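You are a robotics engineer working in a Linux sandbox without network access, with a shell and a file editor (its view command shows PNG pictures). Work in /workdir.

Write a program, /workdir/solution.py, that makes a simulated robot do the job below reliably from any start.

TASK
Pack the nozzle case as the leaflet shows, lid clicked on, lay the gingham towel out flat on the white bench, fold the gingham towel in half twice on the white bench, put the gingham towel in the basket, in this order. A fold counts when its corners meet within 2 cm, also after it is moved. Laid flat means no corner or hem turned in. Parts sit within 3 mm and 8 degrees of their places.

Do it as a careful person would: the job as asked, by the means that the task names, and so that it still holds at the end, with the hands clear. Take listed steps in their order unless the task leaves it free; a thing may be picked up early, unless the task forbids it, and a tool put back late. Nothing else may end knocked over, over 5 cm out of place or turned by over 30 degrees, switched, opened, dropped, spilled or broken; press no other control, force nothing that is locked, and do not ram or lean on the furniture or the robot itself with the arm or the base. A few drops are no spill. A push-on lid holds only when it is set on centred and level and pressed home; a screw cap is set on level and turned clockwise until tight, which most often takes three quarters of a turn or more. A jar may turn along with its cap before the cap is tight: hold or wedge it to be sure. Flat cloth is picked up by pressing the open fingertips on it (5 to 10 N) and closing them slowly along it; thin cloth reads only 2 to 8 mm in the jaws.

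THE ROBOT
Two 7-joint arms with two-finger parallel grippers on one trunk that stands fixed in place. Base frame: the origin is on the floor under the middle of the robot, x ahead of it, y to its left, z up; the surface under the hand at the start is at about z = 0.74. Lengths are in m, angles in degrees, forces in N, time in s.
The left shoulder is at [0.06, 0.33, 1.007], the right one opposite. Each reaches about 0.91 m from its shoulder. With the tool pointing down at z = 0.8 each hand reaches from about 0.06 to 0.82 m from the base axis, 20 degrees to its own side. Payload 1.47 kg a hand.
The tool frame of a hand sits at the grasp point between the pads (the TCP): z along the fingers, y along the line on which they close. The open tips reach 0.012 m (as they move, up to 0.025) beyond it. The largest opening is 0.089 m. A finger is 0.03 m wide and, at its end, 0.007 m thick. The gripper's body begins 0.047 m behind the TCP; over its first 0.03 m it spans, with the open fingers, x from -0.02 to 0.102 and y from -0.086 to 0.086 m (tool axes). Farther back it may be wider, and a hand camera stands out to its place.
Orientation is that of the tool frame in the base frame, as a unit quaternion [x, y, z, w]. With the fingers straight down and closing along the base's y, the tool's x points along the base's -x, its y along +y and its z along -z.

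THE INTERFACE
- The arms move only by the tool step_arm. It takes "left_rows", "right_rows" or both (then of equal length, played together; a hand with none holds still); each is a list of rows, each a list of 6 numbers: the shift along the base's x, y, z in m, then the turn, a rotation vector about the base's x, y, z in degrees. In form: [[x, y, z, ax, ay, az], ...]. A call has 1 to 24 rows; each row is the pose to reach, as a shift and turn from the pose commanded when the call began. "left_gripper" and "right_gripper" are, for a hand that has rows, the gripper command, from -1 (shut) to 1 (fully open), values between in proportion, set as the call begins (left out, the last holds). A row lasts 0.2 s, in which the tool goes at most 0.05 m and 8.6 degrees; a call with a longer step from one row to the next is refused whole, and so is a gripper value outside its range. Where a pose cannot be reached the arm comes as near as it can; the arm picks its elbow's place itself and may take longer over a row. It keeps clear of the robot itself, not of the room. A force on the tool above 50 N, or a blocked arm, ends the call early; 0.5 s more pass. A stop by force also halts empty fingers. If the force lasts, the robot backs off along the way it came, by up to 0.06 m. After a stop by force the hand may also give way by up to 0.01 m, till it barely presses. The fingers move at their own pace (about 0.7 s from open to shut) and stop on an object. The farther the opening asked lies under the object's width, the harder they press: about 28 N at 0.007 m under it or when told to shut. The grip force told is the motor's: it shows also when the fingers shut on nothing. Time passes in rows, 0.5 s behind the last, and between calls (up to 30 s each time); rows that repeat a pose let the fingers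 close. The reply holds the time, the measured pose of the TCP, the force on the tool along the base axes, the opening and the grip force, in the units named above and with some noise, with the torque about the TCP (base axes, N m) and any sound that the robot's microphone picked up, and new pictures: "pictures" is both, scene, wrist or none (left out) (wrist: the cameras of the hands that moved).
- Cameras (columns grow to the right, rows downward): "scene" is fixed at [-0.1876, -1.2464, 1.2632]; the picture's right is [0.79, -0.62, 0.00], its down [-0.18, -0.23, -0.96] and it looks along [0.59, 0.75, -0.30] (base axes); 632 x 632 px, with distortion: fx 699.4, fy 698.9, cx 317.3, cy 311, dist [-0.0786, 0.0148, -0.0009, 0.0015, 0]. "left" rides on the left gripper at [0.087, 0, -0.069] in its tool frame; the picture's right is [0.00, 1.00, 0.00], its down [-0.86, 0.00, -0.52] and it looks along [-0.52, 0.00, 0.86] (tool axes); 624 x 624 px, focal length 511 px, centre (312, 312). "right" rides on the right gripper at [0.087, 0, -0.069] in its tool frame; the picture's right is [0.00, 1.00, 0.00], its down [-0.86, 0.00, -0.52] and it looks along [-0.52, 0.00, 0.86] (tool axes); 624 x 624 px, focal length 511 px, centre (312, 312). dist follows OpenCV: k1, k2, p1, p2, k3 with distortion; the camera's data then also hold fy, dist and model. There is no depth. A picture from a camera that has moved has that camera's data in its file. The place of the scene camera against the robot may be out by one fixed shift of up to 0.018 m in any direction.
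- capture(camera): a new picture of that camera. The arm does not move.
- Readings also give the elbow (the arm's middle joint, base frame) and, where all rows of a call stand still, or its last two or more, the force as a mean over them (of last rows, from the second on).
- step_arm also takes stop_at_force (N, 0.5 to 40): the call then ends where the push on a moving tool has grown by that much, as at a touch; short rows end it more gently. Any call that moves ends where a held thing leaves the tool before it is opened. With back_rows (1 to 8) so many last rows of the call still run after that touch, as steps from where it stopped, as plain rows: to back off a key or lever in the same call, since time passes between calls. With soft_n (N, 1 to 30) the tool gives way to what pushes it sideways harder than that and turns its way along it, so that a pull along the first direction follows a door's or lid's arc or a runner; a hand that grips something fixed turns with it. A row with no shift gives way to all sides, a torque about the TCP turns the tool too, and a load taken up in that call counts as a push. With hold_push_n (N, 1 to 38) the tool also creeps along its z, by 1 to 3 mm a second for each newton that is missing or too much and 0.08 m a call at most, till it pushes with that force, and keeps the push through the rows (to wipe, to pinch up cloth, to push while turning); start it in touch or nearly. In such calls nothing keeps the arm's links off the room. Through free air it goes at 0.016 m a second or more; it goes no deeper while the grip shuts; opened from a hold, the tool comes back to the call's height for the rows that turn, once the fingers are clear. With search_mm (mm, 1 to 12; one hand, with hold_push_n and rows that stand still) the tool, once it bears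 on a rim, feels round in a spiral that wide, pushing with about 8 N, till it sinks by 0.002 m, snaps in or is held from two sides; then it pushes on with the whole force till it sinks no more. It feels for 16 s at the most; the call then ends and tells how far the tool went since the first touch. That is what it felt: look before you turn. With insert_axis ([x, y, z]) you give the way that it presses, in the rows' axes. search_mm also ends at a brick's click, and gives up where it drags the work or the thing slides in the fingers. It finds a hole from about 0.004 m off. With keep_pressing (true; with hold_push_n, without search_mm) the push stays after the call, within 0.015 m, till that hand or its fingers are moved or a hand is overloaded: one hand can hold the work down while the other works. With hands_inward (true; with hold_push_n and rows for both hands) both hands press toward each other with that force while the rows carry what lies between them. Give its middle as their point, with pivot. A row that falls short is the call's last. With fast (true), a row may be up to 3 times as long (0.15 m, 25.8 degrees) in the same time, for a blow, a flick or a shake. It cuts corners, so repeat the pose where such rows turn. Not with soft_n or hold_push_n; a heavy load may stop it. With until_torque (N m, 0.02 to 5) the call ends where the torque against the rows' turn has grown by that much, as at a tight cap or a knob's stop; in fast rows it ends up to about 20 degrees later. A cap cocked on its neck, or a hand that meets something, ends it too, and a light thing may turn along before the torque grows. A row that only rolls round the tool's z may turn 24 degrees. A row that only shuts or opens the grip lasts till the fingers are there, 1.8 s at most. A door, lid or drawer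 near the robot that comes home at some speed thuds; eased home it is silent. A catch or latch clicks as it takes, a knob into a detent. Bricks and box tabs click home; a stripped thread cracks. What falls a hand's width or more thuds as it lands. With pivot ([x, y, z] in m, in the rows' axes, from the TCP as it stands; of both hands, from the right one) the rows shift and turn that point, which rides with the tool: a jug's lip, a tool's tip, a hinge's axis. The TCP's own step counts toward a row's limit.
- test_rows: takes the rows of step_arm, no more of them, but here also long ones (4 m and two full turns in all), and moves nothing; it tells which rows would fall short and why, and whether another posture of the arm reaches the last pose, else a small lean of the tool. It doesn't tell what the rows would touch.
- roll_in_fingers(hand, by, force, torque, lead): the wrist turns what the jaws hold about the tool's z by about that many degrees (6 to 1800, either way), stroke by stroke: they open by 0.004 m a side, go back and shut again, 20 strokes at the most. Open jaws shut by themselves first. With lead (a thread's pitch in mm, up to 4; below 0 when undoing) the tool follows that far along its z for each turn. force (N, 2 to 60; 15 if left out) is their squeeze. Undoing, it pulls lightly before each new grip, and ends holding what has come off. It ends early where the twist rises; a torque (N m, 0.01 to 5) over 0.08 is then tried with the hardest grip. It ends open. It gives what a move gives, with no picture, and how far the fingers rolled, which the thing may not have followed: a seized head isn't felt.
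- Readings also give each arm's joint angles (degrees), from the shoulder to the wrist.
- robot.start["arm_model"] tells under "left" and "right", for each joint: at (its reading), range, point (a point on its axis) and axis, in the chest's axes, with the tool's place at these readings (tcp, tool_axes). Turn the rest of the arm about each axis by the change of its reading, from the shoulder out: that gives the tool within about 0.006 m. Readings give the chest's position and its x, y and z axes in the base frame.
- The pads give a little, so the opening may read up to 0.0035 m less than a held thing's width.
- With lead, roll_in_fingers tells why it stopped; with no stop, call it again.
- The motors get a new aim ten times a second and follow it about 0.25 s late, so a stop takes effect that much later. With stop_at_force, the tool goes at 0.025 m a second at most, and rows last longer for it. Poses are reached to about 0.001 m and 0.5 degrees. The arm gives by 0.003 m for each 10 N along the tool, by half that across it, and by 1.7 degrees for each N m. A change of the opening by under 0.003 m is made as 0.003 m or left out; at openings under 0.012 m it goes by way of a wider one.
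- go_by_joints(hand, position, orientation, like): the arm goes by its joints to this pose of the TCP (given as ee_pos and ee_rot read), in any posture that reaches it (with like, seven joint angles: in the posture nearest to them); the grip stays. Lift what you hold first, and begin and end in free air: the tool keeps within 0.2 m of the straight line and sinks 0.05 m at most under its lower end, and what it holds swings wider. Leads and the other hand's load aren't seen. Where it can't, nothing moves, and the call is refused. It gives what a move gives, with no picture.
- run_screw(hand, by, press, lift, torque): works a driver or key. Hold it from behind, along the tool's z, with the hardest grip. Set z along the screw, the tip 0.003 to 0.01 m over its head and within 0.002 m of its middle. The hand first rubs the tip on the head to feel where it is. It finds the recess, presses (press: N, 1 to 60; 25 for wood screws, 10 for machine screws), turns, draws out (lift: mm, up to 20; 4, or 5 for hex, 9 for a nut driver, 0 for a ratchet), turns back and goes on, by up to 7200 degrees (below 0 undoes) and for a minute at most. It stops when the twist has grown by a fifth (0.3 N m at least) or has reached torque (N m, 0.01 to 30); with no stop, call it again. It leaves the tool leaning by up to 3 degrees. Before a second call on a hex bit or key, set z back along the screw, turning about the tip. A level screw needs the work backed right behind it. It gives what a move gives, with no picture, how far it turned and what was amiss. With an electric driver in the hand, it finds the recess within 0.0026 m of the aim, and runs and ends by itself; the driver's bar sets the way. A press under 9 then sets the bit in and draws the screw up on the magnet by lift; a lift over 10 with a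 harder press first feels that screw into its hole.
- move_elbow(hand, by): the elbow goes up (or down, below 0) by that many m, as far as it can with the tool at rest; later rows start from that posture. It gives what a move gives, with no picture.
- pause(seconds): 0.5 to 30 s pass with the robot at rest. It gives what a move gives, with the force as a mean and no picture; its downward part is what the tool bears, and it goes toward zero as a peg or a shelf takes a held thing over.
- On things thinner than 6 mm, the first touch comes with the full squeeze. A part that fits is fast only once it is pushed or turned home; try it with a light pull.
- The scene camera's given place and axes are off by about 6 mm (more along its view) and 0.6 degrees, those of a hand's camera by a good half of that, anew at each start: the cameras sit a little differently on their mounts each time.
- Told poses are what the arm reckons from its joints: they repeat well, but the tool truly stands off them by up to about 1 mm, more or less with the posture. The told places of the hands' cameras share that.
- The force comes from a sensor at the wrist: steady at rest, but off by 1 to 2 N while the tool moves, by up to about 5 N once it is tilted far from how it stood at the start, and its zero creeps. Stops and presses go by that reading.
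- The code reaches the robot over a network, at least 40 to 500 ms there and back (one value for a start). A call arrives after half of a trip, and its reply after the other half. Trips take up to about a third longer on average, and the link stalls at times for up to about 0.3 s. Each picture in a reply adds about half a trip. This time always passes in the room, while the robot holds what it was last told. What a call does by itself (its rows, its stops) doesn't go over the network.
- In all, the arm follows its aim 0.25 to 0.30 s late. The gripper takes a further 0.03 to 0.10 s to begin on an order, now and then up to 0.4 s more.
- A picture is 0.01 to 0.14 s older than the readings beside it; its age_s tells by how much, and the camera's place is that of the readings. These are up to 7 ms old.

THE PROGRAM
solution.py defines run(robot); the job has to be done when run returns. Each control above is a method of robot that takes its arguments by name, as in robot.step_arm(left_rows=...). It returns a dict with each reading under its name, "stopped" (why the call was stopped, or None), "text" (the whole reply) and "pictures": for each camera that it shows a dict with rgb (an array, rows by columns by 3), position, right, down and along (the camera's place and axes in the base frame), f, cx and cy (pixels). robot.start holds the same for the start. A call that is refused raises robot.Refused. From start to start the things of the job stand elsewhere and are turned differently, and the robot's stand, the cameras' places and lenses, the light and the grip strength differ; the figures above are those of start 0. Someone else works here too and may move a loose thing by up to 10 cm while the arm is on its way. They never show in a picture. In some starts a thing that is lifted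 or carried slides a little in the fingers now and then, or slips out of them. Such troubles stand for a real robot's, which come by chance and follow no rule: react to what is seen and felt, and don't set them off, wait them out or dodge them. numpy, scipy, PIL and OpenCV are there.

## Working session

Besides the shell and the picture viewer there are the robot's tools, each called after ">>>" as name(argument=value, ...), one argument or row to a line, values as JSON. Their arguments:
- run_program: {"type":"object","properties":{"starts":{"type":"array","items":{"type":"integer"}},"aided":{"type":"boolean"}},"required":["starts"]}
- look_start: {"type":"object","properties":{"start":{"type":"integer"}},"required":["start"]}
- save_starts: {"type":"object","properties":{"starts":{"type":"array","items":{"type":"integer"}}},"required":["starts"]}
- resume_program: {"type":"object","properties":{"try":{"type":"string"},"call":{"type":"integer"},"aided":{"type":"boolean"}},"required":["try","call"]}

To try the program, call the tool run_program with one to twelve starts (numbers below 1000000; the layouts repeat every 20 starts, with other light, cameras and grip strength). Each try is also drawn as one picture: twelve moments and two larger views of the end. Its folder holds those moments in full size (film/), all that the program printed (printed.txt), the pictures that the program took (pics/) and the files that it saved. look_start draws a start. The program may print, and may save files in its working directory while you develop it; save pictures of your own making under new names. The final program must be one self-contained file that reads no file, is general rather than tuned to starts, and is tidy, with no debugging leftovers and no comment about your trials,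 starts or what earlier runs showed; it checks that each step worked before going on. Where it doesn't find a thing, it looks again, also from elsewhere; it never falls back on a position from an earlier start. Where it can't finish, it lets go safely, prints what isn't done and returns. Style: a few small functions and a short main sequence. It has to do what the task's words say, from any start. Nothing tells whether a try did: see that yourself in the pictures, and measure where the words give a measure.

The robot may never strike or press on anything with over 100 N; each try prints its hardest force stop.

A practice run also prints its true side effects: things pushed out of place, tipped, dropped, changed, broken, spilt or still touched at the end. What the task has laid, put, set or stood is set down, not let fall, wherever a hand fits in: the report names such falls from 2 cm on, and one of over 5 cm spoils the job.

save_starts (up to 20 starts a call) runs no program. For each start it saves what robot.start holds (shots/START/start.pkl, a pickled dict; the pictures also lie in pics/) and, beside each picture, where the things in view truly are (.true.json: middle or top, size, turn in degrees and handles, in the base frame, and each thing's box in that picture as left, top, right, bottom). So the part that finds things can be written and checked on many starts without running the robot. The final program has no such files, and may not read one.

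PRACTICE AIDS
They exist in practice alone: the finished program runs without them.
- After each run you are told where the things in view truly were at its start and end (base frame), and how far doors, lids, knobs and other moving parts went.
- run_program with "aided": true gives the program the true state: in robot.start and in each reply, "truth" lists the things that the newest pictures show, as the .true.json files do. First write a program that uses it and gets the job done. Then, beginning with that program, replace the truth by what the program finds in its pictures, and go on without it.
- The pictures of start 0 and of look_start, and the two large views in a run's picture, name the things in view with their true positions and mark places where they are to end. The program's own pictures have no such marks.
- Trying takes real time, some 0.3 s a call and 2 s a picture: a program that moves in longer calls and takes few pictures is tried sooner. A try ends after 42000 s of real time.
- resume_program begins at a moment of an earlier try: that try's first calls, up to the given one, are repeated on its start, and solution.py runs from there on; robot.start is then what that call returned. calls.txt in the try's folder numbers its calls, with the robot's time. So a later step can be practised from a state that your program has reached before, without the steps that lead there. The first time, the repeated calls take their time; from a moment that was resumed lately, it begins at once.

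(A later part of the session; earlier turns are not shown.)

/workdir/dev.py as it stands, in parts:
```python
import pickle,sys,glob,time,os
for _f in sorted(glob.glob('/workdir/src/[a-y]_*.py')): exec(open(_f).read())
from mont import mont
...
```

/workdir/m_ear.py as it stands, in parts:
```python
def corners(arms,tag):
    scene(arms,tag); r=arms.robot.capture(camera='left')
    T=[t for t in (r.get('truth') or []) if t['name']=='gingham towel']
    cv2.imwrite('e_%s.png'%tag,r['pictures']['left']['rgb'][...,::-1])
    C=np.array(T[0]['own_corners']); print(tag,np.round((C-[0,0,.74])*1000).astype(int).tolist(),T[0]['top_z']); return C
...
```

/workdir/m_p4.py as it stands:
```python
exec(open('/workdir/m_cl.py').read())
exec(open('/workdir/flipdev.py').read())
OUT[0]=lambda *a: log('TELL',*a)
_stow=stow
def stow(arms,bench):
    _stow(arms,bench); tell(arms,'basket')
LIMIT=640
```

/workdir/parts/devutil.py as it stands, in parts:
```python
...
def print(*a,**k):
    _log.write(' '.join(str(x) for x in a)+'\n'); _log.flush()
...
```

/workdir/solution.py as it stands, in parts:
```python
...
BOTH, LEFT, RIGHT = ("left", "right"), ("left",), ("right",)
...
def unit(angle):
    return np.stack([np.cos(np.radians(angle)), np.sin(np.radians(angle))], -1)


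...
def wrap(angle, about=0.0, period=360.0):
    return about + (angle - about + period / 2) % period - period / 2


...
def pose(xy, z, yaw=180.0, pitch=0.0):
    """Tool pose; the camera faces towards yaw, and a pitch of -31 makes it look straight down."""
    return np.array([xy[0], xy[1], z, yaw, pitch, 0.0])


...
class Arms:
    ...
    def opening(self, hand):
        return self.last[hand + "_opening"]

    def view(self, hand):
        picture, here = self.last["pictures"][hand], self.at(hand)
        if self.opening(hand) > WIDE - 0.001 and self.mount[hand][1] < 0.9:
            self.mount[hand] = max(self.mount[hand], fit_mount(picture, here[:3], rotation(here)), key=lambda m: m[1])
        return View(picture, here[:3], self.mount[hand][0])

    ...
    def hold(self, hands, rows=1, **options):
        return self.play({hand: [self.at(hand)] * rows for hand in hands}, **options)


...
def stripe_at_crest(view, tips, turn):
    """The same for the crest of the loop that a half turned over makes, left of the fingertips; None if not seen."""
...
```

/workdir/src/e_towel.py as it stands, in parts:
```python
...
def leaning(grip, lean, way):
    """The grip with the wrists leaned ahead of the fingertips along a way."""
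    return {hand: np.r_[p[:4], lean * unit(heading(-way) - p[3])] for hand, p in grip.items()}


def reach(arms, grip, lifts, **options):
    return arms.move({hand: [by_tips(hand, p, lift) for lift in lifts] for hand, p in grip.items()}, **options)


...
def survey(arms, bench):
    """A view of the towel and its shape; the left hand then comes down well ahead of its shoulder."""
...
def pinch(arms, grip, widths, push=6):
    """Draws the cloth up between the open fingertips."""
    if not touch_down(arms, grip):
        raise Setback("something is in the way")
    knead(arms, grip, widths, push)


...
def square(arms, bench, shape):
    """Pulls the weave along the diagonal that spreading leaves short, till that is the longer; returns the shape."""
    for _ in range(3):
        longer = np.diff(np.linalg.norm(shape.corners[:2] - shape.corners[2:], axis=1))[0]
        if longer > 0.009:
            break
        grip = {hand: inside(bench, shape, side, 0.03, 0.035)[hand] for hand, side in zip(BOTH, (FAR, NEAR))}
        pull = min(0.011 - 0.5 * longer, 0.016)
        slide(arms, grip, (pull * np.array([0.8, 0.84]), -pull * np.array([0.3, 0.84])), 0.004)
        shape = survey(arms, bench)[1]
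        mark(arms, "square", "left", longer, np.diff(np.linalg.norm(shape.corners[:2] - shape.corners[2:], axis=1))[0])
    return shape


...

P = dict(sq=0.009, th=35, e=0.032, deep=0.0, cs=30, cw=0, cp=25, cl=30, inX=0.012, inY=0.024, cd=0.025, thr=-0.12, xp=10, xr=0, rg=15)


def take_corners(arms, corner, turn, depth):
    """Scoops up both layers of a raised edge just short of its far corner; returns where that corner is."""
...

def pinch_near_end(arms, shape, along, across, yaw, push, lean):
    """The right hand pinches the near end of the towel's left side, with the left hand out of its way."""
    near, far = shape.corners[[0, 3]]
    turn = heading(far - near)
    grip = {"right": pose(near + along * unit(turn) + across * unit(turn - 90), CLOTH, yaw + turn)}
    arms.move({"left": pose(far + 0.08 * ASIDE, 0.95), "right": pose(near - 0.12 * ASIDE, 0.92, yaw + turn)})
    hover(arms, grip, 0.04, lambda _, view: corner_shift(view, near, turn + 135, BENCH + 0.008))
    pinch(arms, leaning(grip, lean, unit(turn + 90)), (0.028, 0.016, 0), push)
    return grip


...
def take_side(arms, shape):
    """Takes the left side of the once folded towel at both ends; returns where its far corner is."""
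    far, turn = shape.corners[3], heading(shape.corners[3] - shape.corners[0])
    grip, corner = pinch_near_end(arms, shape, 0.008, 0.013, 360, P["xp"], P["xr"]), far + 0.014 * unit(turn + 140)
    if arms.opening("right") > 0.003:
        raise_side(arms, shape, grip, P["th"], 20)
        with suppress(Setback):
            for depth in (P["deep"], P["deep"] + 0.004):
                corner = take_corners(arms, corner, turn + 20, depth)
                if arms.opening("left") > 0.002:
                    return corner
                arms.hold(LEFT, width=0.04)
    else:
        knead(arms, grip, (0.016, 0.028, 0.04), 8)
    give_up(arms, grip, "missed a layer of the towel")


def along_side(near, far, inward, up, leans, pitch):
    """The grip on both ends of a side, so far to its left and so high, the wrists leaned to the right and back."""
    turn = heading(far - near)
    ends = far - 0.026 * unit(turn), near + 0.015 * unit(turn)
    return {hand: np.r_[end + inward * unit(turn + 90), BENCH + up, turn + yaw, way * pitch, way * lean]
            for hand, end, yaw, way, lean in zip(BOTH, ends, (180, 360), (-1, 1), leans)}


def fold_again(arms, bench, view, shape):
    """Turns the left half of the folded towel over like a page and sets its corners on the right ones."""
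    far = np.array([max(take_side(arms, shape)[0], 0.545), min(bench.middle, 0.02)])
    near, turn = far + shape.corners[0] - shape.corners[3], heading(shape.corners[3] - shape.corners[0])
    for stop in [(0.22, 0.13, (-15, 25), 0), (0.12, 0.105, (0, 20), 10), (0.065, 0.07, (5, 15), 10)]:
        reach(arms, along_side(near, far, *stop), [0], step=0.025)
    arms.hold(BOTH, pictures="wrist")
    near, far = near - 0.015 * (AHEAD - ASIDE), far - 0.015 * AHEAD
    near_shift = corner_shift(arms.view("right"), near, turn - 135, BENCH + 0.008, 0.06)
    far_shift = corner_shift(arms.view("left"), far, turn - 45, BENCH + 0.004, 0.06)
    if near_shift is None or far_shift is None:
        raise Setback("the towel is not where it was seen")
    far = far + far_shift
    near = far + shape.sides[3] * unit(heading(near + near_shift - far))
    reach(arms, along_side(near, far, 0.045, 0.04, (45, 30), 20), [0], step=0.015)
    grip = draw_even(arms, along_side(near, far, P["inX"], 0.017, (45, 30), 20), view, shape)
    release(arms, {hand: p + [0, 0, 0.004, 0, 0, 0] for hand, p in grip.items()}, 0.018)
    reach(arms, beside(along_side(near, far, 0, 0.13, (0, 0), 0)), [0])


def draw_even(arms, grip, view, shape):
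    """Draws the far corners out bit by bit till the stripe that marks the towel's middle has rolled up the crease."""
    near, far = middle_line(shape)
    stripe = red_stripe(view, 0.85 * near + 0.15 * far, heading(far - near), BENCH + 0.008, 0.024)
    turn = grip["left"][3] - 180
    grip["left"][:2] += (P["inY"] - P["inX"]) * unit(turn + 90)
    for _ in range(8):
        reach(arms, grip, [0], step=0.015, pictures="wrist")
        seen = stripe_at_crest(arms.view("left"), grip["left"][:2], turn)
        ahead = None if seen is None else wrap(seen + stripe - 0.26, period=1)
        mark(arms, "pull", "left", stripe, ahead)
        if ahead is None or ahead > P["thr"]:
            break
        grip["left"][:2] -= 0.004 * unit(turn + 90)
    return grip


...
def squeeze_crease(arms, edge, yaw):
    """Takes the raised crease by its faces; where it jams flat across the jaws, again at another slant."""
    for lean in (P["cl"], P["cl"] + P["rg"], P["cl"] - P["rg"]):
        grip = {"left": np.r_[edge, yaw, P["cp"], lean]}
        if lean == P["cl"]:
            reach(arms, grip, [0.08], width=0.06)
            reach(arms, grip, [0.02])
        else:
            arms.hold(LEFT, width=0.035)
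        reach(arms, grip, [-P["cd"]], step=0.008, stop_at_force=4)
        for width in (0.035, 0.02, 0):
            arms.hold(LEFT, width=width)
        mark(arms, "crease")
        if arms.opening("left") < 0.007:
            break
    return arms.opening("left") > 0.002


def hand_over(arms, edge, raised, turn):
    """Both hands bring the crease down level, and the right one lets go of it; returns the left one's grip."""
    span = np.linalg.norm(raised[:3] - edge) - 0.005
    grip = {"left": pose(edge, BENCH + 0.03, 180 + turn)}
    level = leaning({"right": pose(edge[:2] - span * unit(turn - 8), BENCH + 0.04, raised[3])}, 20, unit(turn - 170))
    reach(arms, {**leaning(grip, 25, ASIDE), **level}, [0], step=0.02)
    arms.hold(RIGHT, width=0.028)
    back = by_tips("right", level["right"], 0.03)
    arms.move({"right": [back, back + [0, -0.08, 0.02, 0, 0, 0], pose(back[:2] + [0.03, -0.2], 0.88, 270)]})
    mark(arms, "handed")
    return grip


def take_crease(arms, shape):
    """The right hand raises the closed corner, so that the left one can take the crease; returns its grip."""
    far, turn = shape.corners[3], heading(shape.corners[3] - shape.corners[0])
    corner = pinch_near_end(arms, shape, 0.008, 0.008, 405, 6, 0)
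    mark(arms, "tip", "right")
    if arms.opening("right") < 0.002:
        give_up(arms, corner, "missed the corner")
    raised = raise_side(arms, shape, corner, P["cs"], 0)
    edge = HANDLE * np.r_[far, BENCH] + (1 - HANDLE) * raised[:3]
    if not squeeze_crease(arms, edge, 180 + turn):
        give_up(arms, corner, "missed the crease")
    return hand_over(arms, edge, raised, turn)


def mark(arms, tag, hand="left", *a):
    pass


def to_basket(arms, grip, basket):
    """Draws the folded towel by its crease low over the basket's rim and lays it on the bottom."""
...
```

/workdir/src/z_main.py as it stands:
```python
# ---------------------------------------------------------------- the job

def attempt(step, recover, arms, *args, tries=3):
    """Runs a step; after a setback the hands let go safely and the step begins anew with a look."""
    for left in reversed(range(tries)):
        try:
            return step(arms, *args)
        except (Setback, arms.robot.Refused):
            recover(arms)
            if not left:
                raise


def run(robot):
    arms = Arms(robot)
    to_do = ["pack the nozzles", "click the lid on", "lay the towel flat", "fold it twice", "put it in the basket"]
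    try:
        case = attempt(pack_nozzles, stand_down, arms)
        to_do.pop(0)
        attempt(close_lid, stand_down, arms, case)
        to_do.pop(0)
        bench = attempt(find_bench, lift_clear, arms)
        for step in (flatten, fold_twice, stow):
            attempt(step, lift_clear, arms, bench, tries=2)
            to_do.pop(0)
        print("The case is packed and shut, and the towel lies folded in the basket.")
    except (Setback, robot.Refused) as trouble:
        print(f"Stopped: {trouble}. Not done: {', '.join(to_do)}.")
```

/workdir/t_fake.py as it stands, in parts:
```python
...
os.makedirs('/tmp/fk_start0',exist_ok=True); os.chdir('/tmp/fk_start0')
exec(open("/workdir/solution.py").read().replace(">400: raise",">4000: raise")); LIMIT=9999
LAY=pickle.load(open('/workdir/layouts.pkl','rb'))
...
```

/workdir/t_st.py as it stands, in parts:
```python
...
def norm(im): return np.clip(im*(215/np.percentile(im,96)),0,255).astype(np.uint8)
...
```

```bash
cd /workdir && cp -r src src_bak_128 && python3 - <<'E'
import re
f='src/e_towel.py'; s=open(f).read()
def rep(a,b):
    global s
    assert s.count(a)==1,(a,s.count(a)); s=s.replace(a,b)
rep('''P = dict(sq=0.009, th=35, e=0.032, deep=0.0, cs=30, cw=0, cp=25, cl=30, inX=0.012, inY=0.024, cd=0.025, thr=-0.12, xp=10, xr=0, rg=15)


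''','')
rep('P["e"]','0.032'); rep('P["xp"], P["xr"]','10'); rep('P["th"]','35'); rep('(P["deep"], P["deep"] + 0.004)','(0, 0.004)')
rep('along_side(near, far, P["inX"], 0.017','along_side(near, far, 0.012, 0.017'); rep('(P["inY"] - P["inX"])','0.012'); rep('P["thr"]','-0.12')
rep('P["cs"]','30')
rep('def pinch_near_end(arms, shape, along, across, yaw, push, lean):','def pinch_near_end(arms, shape, across, yaw, push):')
rep('near + along * unit(turn) + across','near + 0.008 * unit(turn) + across')
rep('pinch(arms, leaning(grip, lean, unit(turn + 90)), (0.028, 0.016, 0), push)','pinch(arms, grip, (0.028, 0.016, 0), push)')
rep('pinch_near_end(arms, shape, 0.008, 0.013,','pinch_near_end(arms, shape, 0.013,')
rep('pinch_near_end(arms, shape, 0.008, 0.008, 405, 6, 0)','pinch_near_end(arms, shape, 0.008, 405, 6)')
rep('''    for lean in (P["cl"], P["cl"] + P["rg"], P["cl"] - P["rg"]):
        grip = {"left": np.r_[edge, yaw, P["cp"], lean]}
        if lean == P["cl"]:
            reach(arms, grip, [0.08], width=0.06)
            reach(arms, grip, [0.02])
        else:
            arms.hold(LEFT, width=0.035)
        reach(arms, grip, [-P["cd"]], step=0.008, stop_at_force=4)
''','''    grips = [{"left": np.r_[edge, yaw, 25, lean]} for lean in (30, 45, 15)]
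    reach(arms, grips[0], [0.08], width=0.06)
    reach(arms, grips[0], [0.02])
    for grip in grips:
        if arms.opening("left") < 0.035:
            arms.hold(LEFT, width=0.035)
        reach(arms, grip, [-0.025], step=0.008, stop_at_force=4)
''')
rep('''def mark(arms, tag, hand="left", *a):
    pass


''','')
s=re.sub(r'^ +mark\(arms.*\n','',s,flags=re.M)
rep('if longer > 0.009:','if longer > 0.017:')
rep('pull = min(0.011 - 0.5 * longer, 0.016)','pull = np.clip(0.011 - 0.5 * longer, 0.0095, 0.016)')
rep('''        ahead = None if seen is None else wrap(seen + stripe - 0.26, period=1)
        if ahead is None or ahead > -0.12:
''','''        if seen is None or wrap(seen + stripe - 0.26, period=1) > -0.12:
''')
open(f,'w').write(s)
E
cat > build.py <<'E'
import sys,glob
# usage: build.py [dev_main.py]  -> solution.py
src=''.join(open(f).read() for f in sorted(glob.glob('/workdir/src/[a-y]_*.py')))
MARKS=[('''-pull * np.array([0.3, 0.84])), 0.004)
        shape = survey(arms, bench)[1]
''','''        mark(arms, "square", "left", longer, np.diff(np.linalg.norm(shape.corners[:2] - shape.corners[2:], axis=1))[0])
'''),
('''        seen = stripe_at_crest(arms.view("left"), grip["left"][:2], turn)
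''','''        mark(arms, "pull", "left", stripe, None if seen is None else wrap(seen + stripe - 0.26, period=1))
'''),
('''        for width in (0.035, 0.02, 0):
            arms.hold(LEFT, width=width)
''','''        mark(arms, "crease")
'''),
('''pose(back[:2] + [0.03, -0.2], 0.88, 270)]})
''','''    mark(arms, "handed")
'''),
('''0.008, 405, 6)
''','''    mark(arms, "tip", "right")
''')]
if len(sys.argv)>1:
    for a,b in MARKS:
        if src.count(a)!=1: print('no place for',b.strip()[:40])
        src=src.replace(a,a+b)
    src+='def mark(*a): pass\n'
    src+=open('/workdir/src/z_main.py').read()+'\n'+open('/workdir/devhook.py').read()+'\n'+open(sys.argv[1]).read()
else: src+=open('/workdir/src/z_main.py').read()
open('/workdir/solution.py','w').write(src); compile(src,'solution.py','exec'); print(len(src.split('\n')),'lines')
E
python3 build.py m_p4.py; python3 build.py; awk 'length>120' solution.py; grep -n 'P\[\|mark' solution.py; python3 -m pyflakes solution.py; cat devhook.py | head -60; ls runs/060_*/ | head -20
```

```text
1307 lines
1240 lines
848:        grip, turn = {hand: pose(corner + TIP[hand], CLOTH) for hand, corner in corners.items()}, 0
1107:    """Draws the far corners out bit by bit till the stripe that marks the towel's middle has rolled up the crease."""
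import pickle, os, time, builtins
np.set_printoptions(precision=4, suppress=True, linewidth=200)
START=int(os.getcwd().split('start')[-1].split('_')[0]) if 'start' in os.getcwd() else -1
T0=time.time(); _log=open('log.txt','a'); _n=[0]; TRUTH={}
def log(*a):
    _log.write(' '.join(str(x) for x in a)+'\n'); _log.flush()
def short(x):
    if isinstance(x,(Arms,View)): return ''
    if hasattr(x,'_fields') and hasattr(x,'name'): return x.name
    if isinstance(x,(tuple,list)): return '('+' '.join(short(y) for y in x)+')'
    if isinstance(x,dict): return '{'+' '.join(k[0]+':'+short(y) for k,y in x.items())+'}'
    if isinstance(x,np.ndarray) and x.size>16: return 'arr'
    if isinstance(x,float): return '%.4f'%x
    if callable(x): return ''
    return str(x).replace('\n','')
def trace(*names):
    for name in names:
        def wrapf(f,name=name):
            def g(*a,**k):
                try: r=f(*a,**k)
                except Exception as e: log('  !',name,short(a),'RAISED',repr(e)[:200]); raise
                log('  >',name,short(a)[:150],'=',short(r)[:300]); return r
            return g
        globals()[name]=wrapf(globals()[name])
_look=Arms.look
def save(self,cam,p,tag):
    _n[0]+=1; name=f'{_n[0]:03d}_{cam}_{tag}'; q=dict(p); rgb=q.pop('rgb'); cv2.imwrite(name+'.png',rgb[...,::-1])
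    q['last']={k:x for k,x in self.last.items() if k not in('pictures','truth','text','arm_model')}; q['mount']=self.mount.get(cam); return name,q
def look(self,hand):
    import sys
    v=_look(self,hand); fr=sys._getframe(1)
    name,q=save(self,hand,self.last['pictures'][hand],fr.f_code.co_name.replace('<','').replace('>','')); q['truth']=self.last.get('truth'); pickle.dump(q,open(name+'.pkl','wb'))
    log('LOOK',name,'t=',self.last['time_s'],'real=%.0f'%(time.time()-T0),'mountq %.2f'%self.mount[hand][1]); logtruth(q['truth'])
    return v
Arms.look=look
def scene(self,tag):
    r=self.robot.capture(camera='scene'); name,q=save(self,'scene',r['pictures']['scene'],tag); q['truth']=r.get('truth'); pickle.dump(q,open(name+'.pkl','wb')); log('SCENE',name); logtruth(q['truth'])
def logtruth(T):
    for t in T or []:
        if t['name']=='gingham towel':
            s=str(t['own_corners'])+' top %s open %s'%(t['top_z'],t['lies_open'])
            if TRUTH.get('towel')!=s: TRUTH['towel']=s; log('     TRUE towel',s)
        elif 'nozzle' in t['name'] and 'leaflet' not in t['name']:
            key=(t['name'],)+tuple(np.round(np.array(t['centre'])/0.004).astype(int))
            if key not in TRUTH: TRUTH[key]=1; log('     TRUE',t['name'],t['centre'],t['yaw'],'tilt',t['tilt'],t['foot_top_z'])
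_play=Arms.play
def play(self,rows,width=None,**o):
    try: return _play(self,rows,width,**o)
    finally:
        l=self.last
        if 'pictures' not in o: log('   ',l['time_s'],*[f"{h[0]}{np.round(self.at(h),4).tolist()[:3]}y{self.at(h)[3]:.0f} F{l[h+'_contact_force']} o{l[h+'_opening']*1000:.1f} e{np.round(l[h+'_elbow'],2).tolist()}" for h in rows],'' if width is None else 'w%.3f'%width,o or '',('STOP '+l['stopped'][:110]) if l['stopped'] else '',*[x for x in l['text'].split('\n') if x.startswith('heard') or 'leant' in x])
Arms.play=play
runs/060_start1301/:
calls.txt
film
film.png
pics
printed.txt
solution.py

runs/060_start1303/:
calls.txt
film
film.png
pics
printed.txt
solution.py

runs/060_start1304/:
calls.txt
film
film.png
python3.13: No module named pyflakes
```

>>> run_program(
  starts=[3012,3013,3014,3015,3016,3017,3018,3019,3000,3001,3002,3003],
  aided=false,
)

```text
start 3012: the program ran to its end; ended at 717 s after 438 calls; force stops 0; side effects: none; picture: runs/128_start3012/film.png
truly, at the start (base frame, m): nozzle case middle [0.605, -0.347, 0.76], turned -91.0 degrees; large piping nozzle middle [0.521, -0.281, 0.764], turned -91.0 degrees; large piping nozzle middle [0.455, -0.323, 0.764], turned -91.0 degrees; large piping nozzle middle [0.52, -0.367, 0.764], turned -91.0 degrees; large piping nozzle middle [0.454, -0.409, 0.764], turned -91.0 degrees; small piping nozzle middle [0.456, -0.28, 0.759], turned -91.0 degrees; small piping nozzle middle [0.52, -0.324, 0.759], turned -91.0 degrees; small piping nozzle middle [0.455, -0.366, 0.759], turned -91.0 degrees; small piping nozzle middle [0.519, -0.41, 0.759], turned -91.0 degrees; nozzle case lid middle [0.69, -0.348, 0.769], turned -91.0 degrees; gingham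 towel middle [0.554, -0.027, 0.762], its own corners [[0.541, -0.003, 0.741], [0.623, -0.15, 0.745], [0.474, -0.132, 0.741], [0.517, 0.143, 0.761]], 21% lying open; white bench top [0.696, -0.005, 0.74], turned -90.0 degrees; draining tray middle [0.565, -0.346, 0.744], turned -91.0 degrees
truly, at the end (base frame, m): nozzle case middle [0.614, -0.343, 0.76], turned -89.0 degrees; large piping nozzle middle [0.625, -0.323, 0.776], turned -92.0 degrees; large piping nozzle middle [0.624, -0.287, 0.776], turned -86.0 degrees; large piping nozzle middle [0.625, -0.36, 0.776], turned -89.0 degrees; large piping nozzle middle [0.626, -0.397, 0.776], turned -91.0 degrees; small piping nozzle middle [0.599, -0.288, 0.771], turned -90.0 degrees; small piping nozzle middle [0.6, -0.324, 0.771], turned -91.0 degrees; small piping nozzle middle [0.599, -0.361, 0.771], turned -90.0 degrees; small piping nozzle middle [0.6, -0.398, 0.771], turned -91.0 degrees; nozzle case lid middle [0.614, -0.343, 0.776], turned -89.0 degrees; gingham towel middle [0.516, 0.413, 0.751], its own corners [[0.625, 0.337, 0.76], [0.579, 0.388, 0.76], [0.632, 0.338, 0.746], [0.629, 0.334, 0.757]], 26% lying open; white bench top [0.696, -0.005, 0.74], turned -90.0 degrees; basket top [0.534, 0.402, 0.745], turned -83.0 degrees; draining tray middle [0.569, -0.346, 0.744], turned -91.0 degrees; basket middle [0.534, 0.402, 0.762], turned -83.0 degrees; nozzle leaflet middle [0.863, -0.004, 0.873], turned -85.0 degrees
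The case is packed and shut, and the towel lies folded in the basket.

start 3013: the program ran to its end; ended at 666 s after 402 calls; force stops 0; side effects: none; picture: runs/128_start3013/film.png
truly, at the start (base frame, m): nozzle case middle [0.453, -0.385, 0.76], turned -93.0 degrees; large piping nozzle middle [0.372, -0.316, 0.764], turned -93.0 degrees; large piping nozzle middle [0.305, -0.355, 0.764], turned -93.0 degrees; large piping nozzle middle [0.367, -0.402, 0.764], turned -93.0 degrees; large piping nozzle middle [0.3, -0.441, 0.764], turned -93.0 degrees; small piping nozzle middle [0.307, -0.312, 0.759], turned -93.0 degrees; small piping nozzle middle [0.37, -0.359, 0.759], turned -93.0 degrees; small piping nozzle middle [0.302, -0.398, 0.759], turned -93.0 degrees; small piping nozzle middle [0.365, -0.445, 0.759], turned -93.0 degrees; nozzle case lid middle [0.538, -0.39, 0.769], turned -93.0 degrees; gingham towel middle [0.404, -0.027, 0.762], its own corners [[0.391, -0.002, 0.741], [0.473, -0.15, 0.745], [0.324, -0.132, 0.741], [0.367, 0.143, 0.761]], 21% lying open; white bench top [0.546, -0.005, 0.74], turned -90.0 degrees; nozzle leaflet middle [0.716, -0.041, 0.873], turned -84.0 degrees; draining tray middle [0.413, -0.383, 0.744], turned -93.0 degrees
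truly, at the end (base frame, m): nozzle case middle [0.46, -0.382, 0.76], turned -93.0 degrees; large piping nozzle middle [0.475, -0.327, 0.776], turned -88.0 degrees; large piping nozzle middle [0.473, -0.363, 0.776], turned -90.0 degrees; large piping nozzle middle [0.469, -0.438, 0.776], turned -93.0 degrees; large piping nozzle middle [0.471, -0.4, 0.776], turned -93.0 degrees; small piping nozzle middle [0.449, -0.326, 0.771], turned -93.0 degrees; small piping nozzle middle [0.445, -0.399, 0.771], turned -93.0 degrees; small piping nozzle middle [0.447, -0.363, 0.771], turned -92.0 degrees; small piping nozzle middle [0.442, -0.436, 0.771], turned -92.0 degrees; nozzle case lid middle [0.46, -0.382, 0.776], turned -93.0 degrees; gingham towel middle [0.387, 0.376, 0.748], its own corners [[0.499, 0.301, 0.753], [0.502, 0.309, 0.754], [0.499, 0.303, 0.746], [0.502, 0.3, 0.752]], 27% lying open; white bench top [0.546, -0.005, 0.74], turned -90.0 degrees; basket top [0.399, 0.371, 0.745], turned -89.0 degrees; nozzle leaflet middle [0.716, -0.041, 0.873], turned -84.0 degrees; draining tray middle [0.416, -0.383, 0.744], turned -93.0 degrees; basket middle [0.399, 0.371, 0.762], turned -89.0 degrees
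The case is packed and shut, and the towel lies folded in the basket.

start 3014: the program ran to its end; ended at 598 s after 347 calls; force stops 0; side effects: none; picture: runs/128_start3014/film.png
truly, at the start (base frame, m): nozzle case middle [0.651, -0.28, 0.76], turned -90.0 degrees; large piping nozzle middle [0.566, -0.216, 0.764], turned -90.0 degrees; large piping nozzle middle [0.501, -0.259, 0.764], turned -90.0 degrees; large piping nozzle middle [0.566, -0.302, 0.764], turned -90.0 degrees; large piping nozzle middle [0.501, -0.345, 0.764], turned -90.0 degrees; small piping nozzle middle [0.501, -0.216, 0.759], turned -90.0 degrees; small piping nozzle middle [0.566, -0.259, 0.759], turned -90.0 degrees; small piping nozzle middle [0.501, -0.302, 0.759], turned -90.0 degrees; small piping nozzle middle [0.566, -0.345, 0.759], turned -90.0 degrees; nozzle case lid middle [0.736, -0.28, 0.769], turned -90.0 degrees; gingham towel middle [0.604, 0.073, 0.762], its own corners [[0.591, 0.097, 0.741], [0.673, -0.05, 0.745], [0.524, -0.032, 0.741], [0.567, 0.243, 0.761]], 21% lying open; white bench top [0.746, 0.095, 0.74], turned -90.0 degrees; draining tray middle [0.611, -0.28, 0.744], turned -90.0 degrees
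truly, at the end (base frame, m): nozzle case middle [0.659, -0.279, 0.76], turned -90.0 degrees; large piping nozzle middle [0.671, -0.222, 0.776], turned -88.0 degrees; large piping nozzle middle [0.671, -0.296, 0.776], turned -93.0 degrees; large piping nozzle middle [0.671, -0.259, 0.776], turned -82.0 degrees; large piping nozzle middle [0.671, -0.334, 0.776], turned -90.0 degrees; small piping nozzle middle [0.645, -0.223, 0.771], turned -90.0 degrees; small piping nozzle middle [0.645, -0.261, 0.771], turned -91.0 degrees; small piping nozzle middle [0.645, -0.297, 0.771], turned -90.0 degrees; small piping nozzle middle [0.645, -0.334, 0.771], turned -90.0 degrees; nozzle case lid middle [0.659, -0.279, 0.776], turned -90.0 degrees; gingham towel middle [0.574, 0.501, 0.748], its own corners [[0.688, 0.427, 0.754], [0.689, 0.442, 0.753], [0.69, 0.43, 0.746], [0.686, 0.429, 0.752]], 26% lying open; white bench top [0.746, 0.095, 0.74], turned -90.0 degrees; basket top [0.591, 0.497, 0.745], turned -88.0 degrees; draining tray middle [0.615, -0.28, 0.744], turned -90.0 degrees; basket middle [0.591, 0.497, 0.762], turned -88.0 degrees
The case is packed and shut, and the towel lies folded in the basket.

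start 3015: the program ran to its end; ended at 726 s after 377 calls; force stops 0; side effects: none; picture: runs/128_start3015/film.png
truly, at the start (base frame, m): nozzle case middle [0.501, -0.28, 0.76], turned -90.0 degrees; large piping nozzle middle [0.416, -0.216, 0.764], turned -90.0 degrees; large piping nozzle middle [0.351, -0.259, 0.764], turned -90.0 degrees; large piping nozzle middle [0.416, -0.302, 0.764], turned -90.0 degrees; large piping nozzle middle [0.351, -0.345, 0.764], turned -90.0 degrees; small piping nozzle middle [0.351, -0.216, 0.759], turned -90.0 degrees; small piping nozzle middle [0.416, -0.259, 0.759], turned -90.0 degrees; small piping nozzle middle [0.351, -0.302, 0.759], turned -90.0 degrees; small piping nozzle middle [0.416, -0.345, 0.759], turned -90.0 degrees; nozzle case lid middle [0.586, -0.28, 0.769], turned -90.0 degrees; gingham towel middle [0.454, 0.073, 0.762], its own corners [[0.441, 0.097, 0.741], [0.523, -0.05, 0.745], [0.374, -0.032, 0.741], [0.417, 0.243, 0.761]], 21% lying open; white bench top [0.596, 0.095, 0.74], turned -90.0 degrees; draining tray middle [0.461, -0.28, 0.744], turned -90.0 degrees
truly, at the end (base frame, m): nozzle case middle [0.509, -0.277, 0.76], turned -90.0 degrees; large piping nozzle middle [0.52, -0.221, 0.776], turned -89.0 degrees; large piping nozzle middle [0.521, -0.333, 0.776], turned -90.0 degrees; large piping nozzle middle [0.52, -0.258, 0.776], turned -84.0 degrees; large piping nozzle middle [0.52, -0.295, 0.776], turned -89.0 degrees; small piping nozzle middle [0.494, -0.26, 0.771], turned -90.0 degrees; small piping nozzle middle [0.494, -0.332, 0.771], turned -91.0 degrees; small piping nozzle middle [0.494, -0.222, 0.771], turned -90.0 degrees; small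 piping nozzle middle [0.494, -0.296, 0.771], turned -90.0 degrees; nozzle case lid middle [0.509, -0.277, 0.776], turned -90.0 degrees; gingham towel middle [0.463, 0.5, 0.749], its own corners [[0.572, 0.425, 0.756], [0.566, 0.433, 0.762], [0.579, 0.429, 0.746], [0.576, 0.425, 0.756]], 26% lying open; white bench top [0.596, 0.095, 0.74], turned -90.0 degrees; basket top [0.471, 0.496, 0.745], turned -87.0 degrees; draining tray middle [0.465, -0.279, 0.744], turned -90.0 degrees; basket middle [0.471, 0.496, 0.762], turned -87.0 degrees; nozzle leaflet middle [0.813, 0.062, 0.873], turned -88.0 degrees
The case is packed and shut, and the towel lies folded in the basket.

start 3016: the program ran to its end; ended at 652 s after 389 calls; force stops 0; side effects: none; picture: runs/128_start3016/film.png
truly, at the start (base frame, m): nozzle case middle [0.601, -0.38, 0.76], turned -90.0 degrees; large piping nozzle middle [0.516, -0.316, 0.764], turned -90.0 degrees; large piping nozzle middle [0.451, -0.359, 0.764], turned -90.0 degrees; large piping nozzle middle [0.516, -0.402, 0.764], turned -90.0 degrees; large piping nozzle middle [0.451, -0.445, 0.764], turned -90.0 degrees; small piping nozzle middle [0.451, -0.316, 0.759], turned -90.0 degrees; small piping nozzle middle [0.516, -0.359, 0.759], turned -90.0 degrees; small piping nozzle middle [0.451, -0.402, 0.759], turned -90.0 degrees; small piping nozzle middle [0.516, -0.445, 0.759], turned -90.0 degrees; nozzle case lid middle [0.686, -0.38, 0.769], turned -90.0 degrees; gingham towel middle [0.554, -0.027, 0.762], its own corners [[0.541, -0.003, 0.741], [0.623, -0.15, 0.745], [0.474, -0.132, 0.741], [0.517, 0.143, 0.761]], 21% lying open; white bench top [0.696, -0.005, 0.74], turned -90.0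 degrees; basket top [0.541, 0.351, 0.745], turned -99.0 degrees; draining tray middle [0.561, -0.38, 0.744], turned -90.0 degrees; basket middle [0.541, 0.351, 0.762], turned -99.0 degrees
truly, at the end (base frame, m): nozzle case middle [0.612, -0.381, 0.76], turned -89.0 degrees; large piping nozzle middle [0.623, -0.325, 0.776], turned -91.0 degrees; large piping nozzle middle [0.623, -0.399, 0.776], turned -91.0 degrees; large piping nozzle middle [0.623, -0.362, 0.776], turned -92.0 degrees; large piping nozzle middle [0.624, -0.437, 0.776], turned -89.0 degrees; small piping nozzle middle [0.597, -0.326, 0.771], turned -89.0 degrees; small piping nozzle middle [0.597, -0.4, 0.771], turned -89.0 degrees; small piping nozzle middle [0.598, -0.437, 0.771], turned -90.0 degrees; small piping nozzle middle [0.597, -0.363, 0.771], turned -90.0 degrees; nozzle case lid middle [0.612, -0.381, 0.776], turned -89.0 degrees; gingham towel middle [0.526, 0.359, 0.749], its own corners [[0.623, 0.265, 0.756], [0.625, 0.272, 0.756], [0.626, 0.269, 0.749], [0.624, 0.266, 0.754]], 26% lying open; white bench top [0.696, -0.005, 0.74], turned -90.0 degrees; basket top [0.541, 0.351, 0.745], turned -99.0 degrees; draining tray middle [0.566, -0.382, 0.744], turned -90.0 degrees; basket middle [0.541, 0.351, 0.762], turned -99.0 degrees
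The case is packed and shut, and the towel lies folded in the basket.

start 3017: the program ran to its end; ended at 646 s after 409 calls; force stops 0; side effects: none; picture: runs/128_start3017/film.png
truly, at the start (base frame, m): nozzle case middle [0.552, -0.269, 0.76], turned -89.0 degrees; large piping nozzle middle [0.466, -0.206, 0.764], turned -89.0 degrees; large piping nozzle middle [0.402, -0.25, 0.764], turned -89.0 degrees; large piping nozzle middle [0.467, -0.292, 0.764], turned -89.0 degrees; large piping nozzle middle [0.403, -0.336, 0.764], turned -89.0 degrees; small piping nozzle middle [0.401, -0.207, 0.759], turned -89.0 degrees; small piping nozzle middle [0.467, -0.249, 0.759], turned -89.0 degrees; small piping nozzle middle [0.402, -0.293, 0.759], turned -89.0 degrees; small piping nozzle middle [0.468, -0.335, 0.759], turned -89.0 degrees; nozzle case lid middle [0.637, -0.268, 0.769], turned -89.0 degrees; gingham towel middle [0.504, 0.073, 0.762], its own corners [[0.491, 0.097, 0.741], [0.573, -0.05, 0.745], [0.424, -0.032, 0.741], [0.467, 0.243, 0.761]], 21% lying open; white bench top [0.646, 0.095, 0.74], turned -90.0 degrees; basket top [0.499, 0.455, 0.745], turned -88.0 degrees; draining tray middle [0.512, -0.27, 0.744], turned -89.0 degrees; basket middle [0.499, 0.455, 0.762], turned -88.0 degrees; nozzle leaflet middle [0.86, 0.108, 0.873], turned -93.0 degrees
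truly, at the end (base frame, m): nozzle case middle [0.569, -0.273, 0.76], turned -90.0 degrees; large piping nozzle middle [0.58, -0.217, 0.776], turned -89.0 degrees; large piping nozzle middle [0.58, -0.327, 0.776], turned -89.0 degrees; large piping nozzle middle [0.58, -0.253, 0.776], turned -88.0 degrees; large piping nozzle middle [0.58, -0.29, 0.776], turned -84.0 degrees; small piping nozzle middle [0.554, -0.218, 0.771], turned -89.0 degrees; small piping nozzle middle [0.554, -0.291, 0.771], turned -89.0 degrees; small piping nozzle middle [0.554, -0.255, 0.771], turned -89.0 degrees; small piping nozzle middle [0.555, -0.327, 0.771], turned -90.0 degrees; nozzle case lid middle [0.569, -0.273, 0.776], turned -90.0 degrees; gingham towel middle [0.491, 0.465, 0.75], its own corners [[0.6, 0.385, 0.752], [0.606, 0.394, 0.752], [0.593, 0.394, 0.747], [0.593, 0.388, 0.75]], 25% lying open; white bench top [0.646, 0.095, 0.74], turned -90.0 degrees; basket top [0.499, 0.455, 0.745], turned -88.0 degrees; draining tray middle [0.524, -0.273, 0.744], turned -89.0 degrees; basket middle [0.499, 0.455, 0.762], turned -88.0 degrees
The case is packed and shut, and the towel lies folded in the basket.

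start 3018: the program ran to its end; ended at 782 s after 404 calls; force stops 0; side effects: none; picture: runs/128_start3018/film.png
truly, at the start (base frame, m): nozzle case middle [0.45, -0.24, 0.76], turned -89.0 degrees; large piping nozzle middle [0.365, -0.176, 0.764], turned -89.0 degrees; large piping nozzle middle [0.3, -0.22, 0.764], turned -89.0 degrees; large piping nozzle middle [0.366, -0.262, 0.764], turned -89.0 degrees; large piping nozzle middle [0.301, -0.306, 0.764], turned -89.0 degrees; small piping nozzle middle [0.3, -0.177, 0.759], turned -89.0 degrees; small piping nozzle middle [0.365, -0.219, 0.759], turned -89.0 degrees; small piping nozzle middle [0.301, -0.263, 0.759], turned -89.0 degrees; small piping nozzle middle [0.366, -0.305, 0.759], turned -89.0 degrees; nozzle case lid middle [0.535, -0.239, 0.769], turned -89.0 degrees; gingham towel middle [0.404, 0.123, 0.762], its own corners [[0.391, 0.147, 0.741], [0.473, 0.0, 0.745], [0.324, 0.018, 0.741], [0.367, 0.293, 0.761]], 21% lying open; white bench top [0.546, 0.145, 0.74], turned -90.0 degrees; basket top [0.413, 0.528, 0.745], turned -89.0 degrees; draining tray middle [0.41, -0.24, 0.744], turned -89.0 degrees; nozzle leaflet middle [0.714, 0.114, 0.873], turned -99.0 degrees
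truly, at the end (base frame, m): nozzle case middle [0.454, -0.238, 0.76], turned -90.0 degrees; large piping nozzle middle [0.466, -0.182, 0.776], turned -88.0 degrees; large piping nozzle middle [0.466, -0.219, 0.776], turned -87.0 degrees; small piping nozzle middle [0.44, -0.183, 0.771], turned -89.0 degrees; nozzle case lid middle [0.454, -0.238, 0.776], turned -90.0 degrees; gingham towel middle [0.404, 0.532, 0.748], its own corners [[0.514, 0.457, 0.76], [0.514, 0.463, 0.76], [0.517, 0.459, 0.746], [0.508, 0.457, 0.746]], 26% lying open; basket top [0.413, 0.528, 0.745], turned -89.0 degrees; draining tray middle [0.412, -0.24, 0.744], turned -89.0 degrees; nozzle leaflet middle [0.714, 0.114, 0.873], turned -99.0 degrees; basket middle [0.413, 0.528, 0.762], turned -89.0 degrees
The case is packed and shut, and the towel lies folded in the basket.

start 3019: the program ran to its end; ended at 683 s after 389 calls; force stops 0; side effects: none; picture: runs/128_start3019/film.png
truly, at the start (base frame, m): nozzle case middle [0.5, -0.282, 0.76], turned -89.0 degrees; large piping nozzle middle [0.414, -0.219, 0.764], turned -89.0 degrees; large piping nozzle middle [0.35, -0.263, 0.764], turned -89.0 degrees; large piping nozzle middle [0.416, -0.305, 0.764], turned -89.0 degrees; large piping nozzle middle [0.352, -0.349, 0.764], turned -89.0 degrees; small piping nozzle middle [0.349, -0.22, 0.759], turned -89.0 degrees; small piping nozzle middle [0.415, -0.262, 0.759], turned -89.0 degrees; small piping nozzle middle [0.351, -0.306, 0.759], turned -89.0 degrees; small piping nozzle middle [0.417, -0.348, 0.759], turned -89.0 degrees; nozzle case lid middle [0.585, -0.281, 0.769], turned -89.0 degrees; gingham towel middle [0.454, 0.073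, 0.762], its own corners [[0.441, 0.097, 0.741], [0.523, -0.05, 0.745], [0.374, -0.032, 0.741], [0.417, 0.243, 0.761]], 21% lying open; white bench top [0.596, 0.095, 0.74], turned -90.0 degrees; basket top [0.451, 0.504, 0.745], turned -91.0 degrees; draining tray middle [0.46, -0.283, 0.744], turned -89.0 degrees
truly, at the end (base frame, m): nozzle case middle [0.514, -0.279, 0.76], turned -87.0 degrees; large piping nozzle middle [0.523, -0.222, 0.776], turned -86.0 degrees; large piping nozzle middle [0.525, -0.259, 0.776], turned -83.0 degrees; large piping nozzle middle [0.526, -0.296, 0.776], turned -82.0 degrees; large piping nozzle middle [0.528, -0.333, 0.776], turned -88.0 degrees; small piping nozzle middle [0.497, -0.224, 0.771], turned -88.0 degrees; small piping nozzle middle [0.499, -0.261, 0.771], turned -88.0 degrees; small piping nozzle middle [0.501, -0.297, 0.771], turned -89.0 degrees; small piping nozzle middle [0.503, -0.334, 0.771], turned -88.0 degrees; nozzle case lid middle [0.514, -0.279, 0.776], turned -87.0 degrees; gingham towel middle [0.442, 0.506, 0.749], its own corners [[0.549, 0.425, 0.754], [0.547, 0.431, 0.763], [0.55, 0.427, 0.751], [0.55, 0.423, 0.753]], 25% lying open; white bench top [0.596, 0.095, 0.74], turned -90.0 degrees; basket top [0.451, 0.504, 0.745], turned -91.0 degrees; draining tray middle [0.466, -0.282, 0.744], turned -89.0 degrees; basket middle [0.451, 0.504, 0.762], turned -91.0 degrees; nozzle leaflet middle [0.786, 0.125, 0.873], turned -101.0 degrees
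The case is packed and shut, and the towel lies folded in the basket.

start 3000: the program ran to its end; ended at 659 s after 379 calls; force stops 0; side effects: none; picture: runs/128_start3000/film.png
truly, at the start (base frame, m): nozzle case middle [0.501, -0.333, 0.76], turned -76.0 degrees; large piping nozzle middle [0.403, -0.291, 0.764], turned -76.0 degrees; large piping nozzle middle [0.35, -0.348, 0.764], turned -76.0 degrees; large piping nozzle middle [0.424, -0.374, 0.764], turned -76.0 degrees; large piping nozzle middle [0.371, -0.431, 0.764], turned -76.0 degrees; small piping nozzle middle [0.34, -0.306, 0.759], turned -76.0 degrees; small piping nozzle middle [0.413, -0.332, 0.759], turned -76.0 degrees; small piping nozzle middle [0.361, -0.39, 0.759], turned -76.0 degrees; small piping nozzle middle [0.434, -0.416, 0.759], turned -76.0 degrees; nozzle case lid middle [0.584, -0.312, 0.769], turned -76.0 degrees; gingham towel middle [0.454, 0.023, 0.762], its own corners [[0.441, 0.047, 0.741], [0.523, -0.1, 0.745], [0.374, -0.082, 0.741], [0.417, 0.193, 0.761]], 21% lying open; white bench top [0.596, 0.045, 0.74], turned -90.0 degrees; basket top [0.435, 0.471, 0.745], turned -93.0 degrees; draining tray middle [0.462, -0.342, 0.744], turned -76.0 degrees
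truly, at the end (base frame, m): nozzle case middle [0.509, -0.331, 0.76], turned -76.0 degrees; large piping nozzle middle [0.524, -0.345, 0.776], turned -71.0 degrees; large piping nozzle middle [0.534, -0.381, 0.776], turned -76.0 degrees; small piping nozzle middle [0.49, -0.316, 0.771], turned -76.0 degrees; small piping nozzle middle [0.482, -0.28, 0.771], turned -76.0 degrees; small piping nozzle middle [0.508, -0.388, 0.771], turned -76.0 degrees; nozzle case lid middle [0.509, -0.331, 0.776], turned -76.0 degrees; gingham towel middle [0.419, 0.476, 0.755], its own corners [[0.518, 0.404, 0.75], [0.521, 0.406, 0.751], [0.521, 0.418, 0.748], [0.518, 0.412, 0.748]], 18% lying open; white bench top [0.596, 0.045, 0.74], turned -90.0 degrees; basket top [0.435, 0.471, 0.745], turned -93.0 degrees; draining tray middle [0.465, -0.342, 0.744], turned -76.0 degrees; basket middle [0.435, 0.471, 0.762], turned -93.0 degrees; nozzle leaflet middle [0.783, 0.086, 0.873], turned -85.0 degrees
Stopped: the towel does not lie folded on the bench or in the basket. Not done: put it in the basket.

start 3001: the program ran to its end; ended at 645 s after 346 calls; force stops 0; side effects: none; picture: runs/128_start3001/film.png
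truly, at the start (base frame, m): nozzle case middle [0.554, -0.339, 0.76], turned -91.0 degrees; large piping nozzle middle [0.471, -0.272, 0.764], turned -91.0 degrees; large piping nozzle middle [0.405, -0.314, 0.764], turned -91.0 degrees; large piping nozzle middle [0.469, -0.358, 0.764], turned -91.0 degrees; large piping nozzle middle [0.402, -0.4, 0.764], turned -91.0 degrees; small piping nozzle middle [0.406, -0.271, 0.759], turned -91.0 degrees; small piping nozzle middle [0.47, -0.315, 0.759], turned -91.0 degrees; small piping nozzle middle [0.404, -0.357, 0.759], turned -91.0 degrees; small piping nozzle middle [0.467, -0.401, 0.759], turned -91.0 degrees; nozzle case lid middle [0.639, -0.341, 0.769], turned -91.0 degrees; gingham towel middle [0.504, 0.023, 0.762], its own corners [[0.491, 0.047, 0.741], [0.573, -0.1, 0.745], [0.424, -0.082, 0.741], [0.467, 0.193, 0.761]], 21% lying open; white bench top [0.646, 0.045, 0.74], turned -90.0 degrees; draining tray middle [0.514, -0.338, 0.744], turned -91.0 degrees; nozzle leaflet middle [0.842, 0.038, 0.873], turned -80.0 degrees; basket middle [0.504, 0.457, 0.762], turned -90.0 degrees
truly, at the end (base frame, m): nozzle case middle [0.562, -0.334, 0.76], turned -91.0 degrees; large piping nozzle middle [0.574, -0.279, 0.776], turned -88.0 degrees; large piping nozzle middle [0.573, -0.352, 0.776], turned -91.0 degrees; large piping nozzle middle [0.573, -0.315, 0.776], turned -90.0 degrees; large piping nozzle middle [0.573, -0.39, 0.776], turned -92.0 degrees; small piping nozzle middle [0.548, -0.278, 0.771], turned -91.0 degrees; small piping nozzle middle [0.547, -0.389, 0.771], turned -91.0 degrees; small piping nozzle middle [0.548, -0.316, 0.771], turned -91.0 degrees; small piping nozzle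 middle [0.547, -0.353, 0.771], turned -90.0 degrees; nozzle case lid middle [0.562, -0.334, 0.776], turned -91.0 degrees; gingham towel middle [0.497, 0.462, 0.749], its own corners [[0.609, 0.385, 0.753], [0.609, 0.393, 0.754], [0.61, 0.392, 0.746], [0.61, 0.386, 0.752]], 26% lying open; white bench top [0.646, 0.045, 0.74], turned -90.0 degrees; basket top [0.504, 0.457, 0.745], turned -90.0 degrees; draining tray middle [0.517, -0.337, 0.744], turned -91.0 degrees; basket middle [0.504, 0.457, 0.762], turned -90.0 degrees; nozzle leaflet middle [0.842, 0.038, 0.873], turned -80.0 degrees
The case is packed and shut, and the towel lies folded in the basket.

start 3002: the program ran to its end; ended at 747 s after 407 calls; force stops 0; side effects: none; picture: runs/128_start3002/film.png
truly, at the start (base frame, m): nozzle case middle [0.555, -0.355, 0.76], turned -86.0 degrees; large piping nozzle middle [0.465, -0.297, 0.764], turned -86.0 degrees; large piping nozzle middle [0.403, -0.344, 0.764], turned -86.0 degrees; large piping nozzle middle [0.471, -0.382, 0.764], turned -86.0 degrees; large piping nozzle middle [0.41, -0.43, 0.764], turned -86.0 degrees; small piping nozzle middle [0.4, -0.301, 0.759], turned -86.0 degrees; small piping nozzle middle [0.468, -0.339, 0.759], turned -86.0 degrees; small piping nozzle middle [0.406, -0.387, 0.759], turned -86.0 degrees; small piping nozzle middle [0.474, -0.425, 0.759], turned -86.0 degrees; nozzle case lid middle [0.639, -0.349, 0.769], turned -86.0 degrees; gingham towel middle [0.504, 0.023, 0.762], its own corners [[0.491, 0.048, 0.741], [0.573, -0.1, 0.745], [0.424, -0.082, 0.741], [0.467, 0.193, 0.761]], 21% lying open; white bench top [0.646, 0.045, 0.74], turned -90.0 degrees; basket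 top [0.489, 0.397, 0.745], turned -79.0 degrees; draining tray middle [0.515, -0.358, 0.744], turned -86.0 degrees; nozzle leaflet middle [0.851, 0.082, 0.873], turned -89.0 degrees; basket middle [0.489, 0.397, 0.762], turned -79.0 degrees
truly, at the end (base frame, m): nozzle case middle [0.562, -0.356, 0.76], turned -85.0 degrees; large piping nozzle middle [0.569, -0.299, 0.776], turned -85.0 degrees; large piping nozzle middle [0.574, -0.373, 0.776], turned -85.0 degrees; large piping nozzle middle [0.571, -0.336, 0.776], turned -84.0 degrees; large piping nozzle middle [0.577, -0.411, 0.776], turned -85.0 degrees; small piping nozzle middle [0.543, -0.302, 0.771], turned -85.0 degrees; small piping nozzle middle [0.549, -0.376, 0.771], turned -86.0 degrees; small piping nozzle middle [0.545, -0.339, 0.771], turned -86.0 degrees; small piping nozzle middle [0.552, -0.413, 0.771], turned -86.0 degrees; nozzle case lid middle [0.562, -0.356, 0.776], turned -85.0 degrees; gingham towel middle [0.478, 0.407, 0.749], its own corners [[0.6, 0.352, 0.755], [0.605, 0.366, 0.756], [0.598, 0.355, 0.75], [0.598, 0.352, 0.752]], 26% lying open; white bench top [0.646, 0.045, 0.74], turned -90.0 degrees; basket top [0.489, 0.397, 0.745], turned -79.0 degrees; draining tray middle [0.518, -0.358, 0.744], turned -86.0 degrees; basket middle [0.489, 0.397, 0.762], turned -79.0 degrees
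The case is packed and shut, and the towel lies folded in the basket.

start 3003: the program ran to its end; ended at 784 s after 460 calls; force stops 0; side effects: none; picture: runs/128_start3003/film.png
truly, at the start (base frame, m): nozzle case middle [0.501, -0.38, 0.76], turned -90.0 degrees; large piping nozzle middle [0.416, -0.316, 0.764], turned -90.0 degrees; large piping nozzle middle [0.351, -0.359, 0.764], turned -90.0 degrees; large piping nozzle middle [0.416, -0.402, 0.764], turned -90.0 degrees; large piping nozzle middle [0.351, -0.445, 0.764], turned -90.0 degrees; small piping nozzle middle [0.351, -0.316, 0.759], turned -90.0 degrees; small piping nozzle middle [0.416, -0.359, 0.759], turned -90.0 degrees; small piping nozzle middle [0.351, -0.402, 0.759], turned -90.0 degrees; small piping nozzle middle [0.416, -0.445, 0.759], turned -90.0 degrees; nozzle case lid middle [0.586, -0.38, 0.769], turned -90.0 degrees; gingham towel middle [0.454, -0.027, 0.762], its own corners [[0.441, -0.003, 0.741], [0.523, -0.15, 0.745], [0.374, -0.132, 0.741], [0.417, 0.143, 0.761]], 21% lying open; white bench top [0.596, -0.005, 0.74], turned -90.0 degrees; draining tray middle [0.461, -0.38, 0.744], turned -90.0 degrees; nozzle leaflet middle [0.792, 0.028, 0.873], turned -95.0 degrees
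truly, at the end (base frame, m): nozzle case middle [0.512, -0.378, 0.76], turned -91.0 degrees; large piping nozzle middle [0.523, -0.322, 0.776], turned -90.0 degrees; large piping nozzle middle [0.523, -0.359, 0.776], turned -88.0 degrees; large piping nozzle middle [0.522, -0.396, 0.776], turned -89.0 degrees; large piping nozzle middle [0.522, -0.434, 0.776], turned -90.0 degrees; small piping nozzle middle [0.497, -0.36, 0.771], turned -90.0 degrees; small piping nozzle middle [0.497, -0.396, 0.771], turned -90.0 degrees; small piping nozzle middle [0.498, -0.323, 0.771], turned -90.0 degrees; small piping nozzle middle [0.496, -0.434, 0.771], turned -91.0 degrees; nozzle case lid middle [0.512, -0.378, 0.776], turned -91.0 degrees; gingham towel middle [0.449, 0.412, 0.751], its own corners [[0.56, 0.346, 0.756], [0.558, 0.36, 0.753], [0.554, 0.346, 0.746], [0.561, 0.346, 0.755]], 25% lying open; white bench top [0.596, -0.005, 0.74], turned -90.0 degrees; basket top [0.452, 0.423, 0.745], turned -82.0 degrees; draining tray middle [0.461, -0.38, 0.744], turned -90.0 degrees; basket middle [0.452, 0.423, 0.762], turned -82.0 degrees; nozzle leaflet middle [0.792, 0.028, 0.873], turned -95.0 degrees
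The case is packed and shut, and the towel lies folded in the basket.
```

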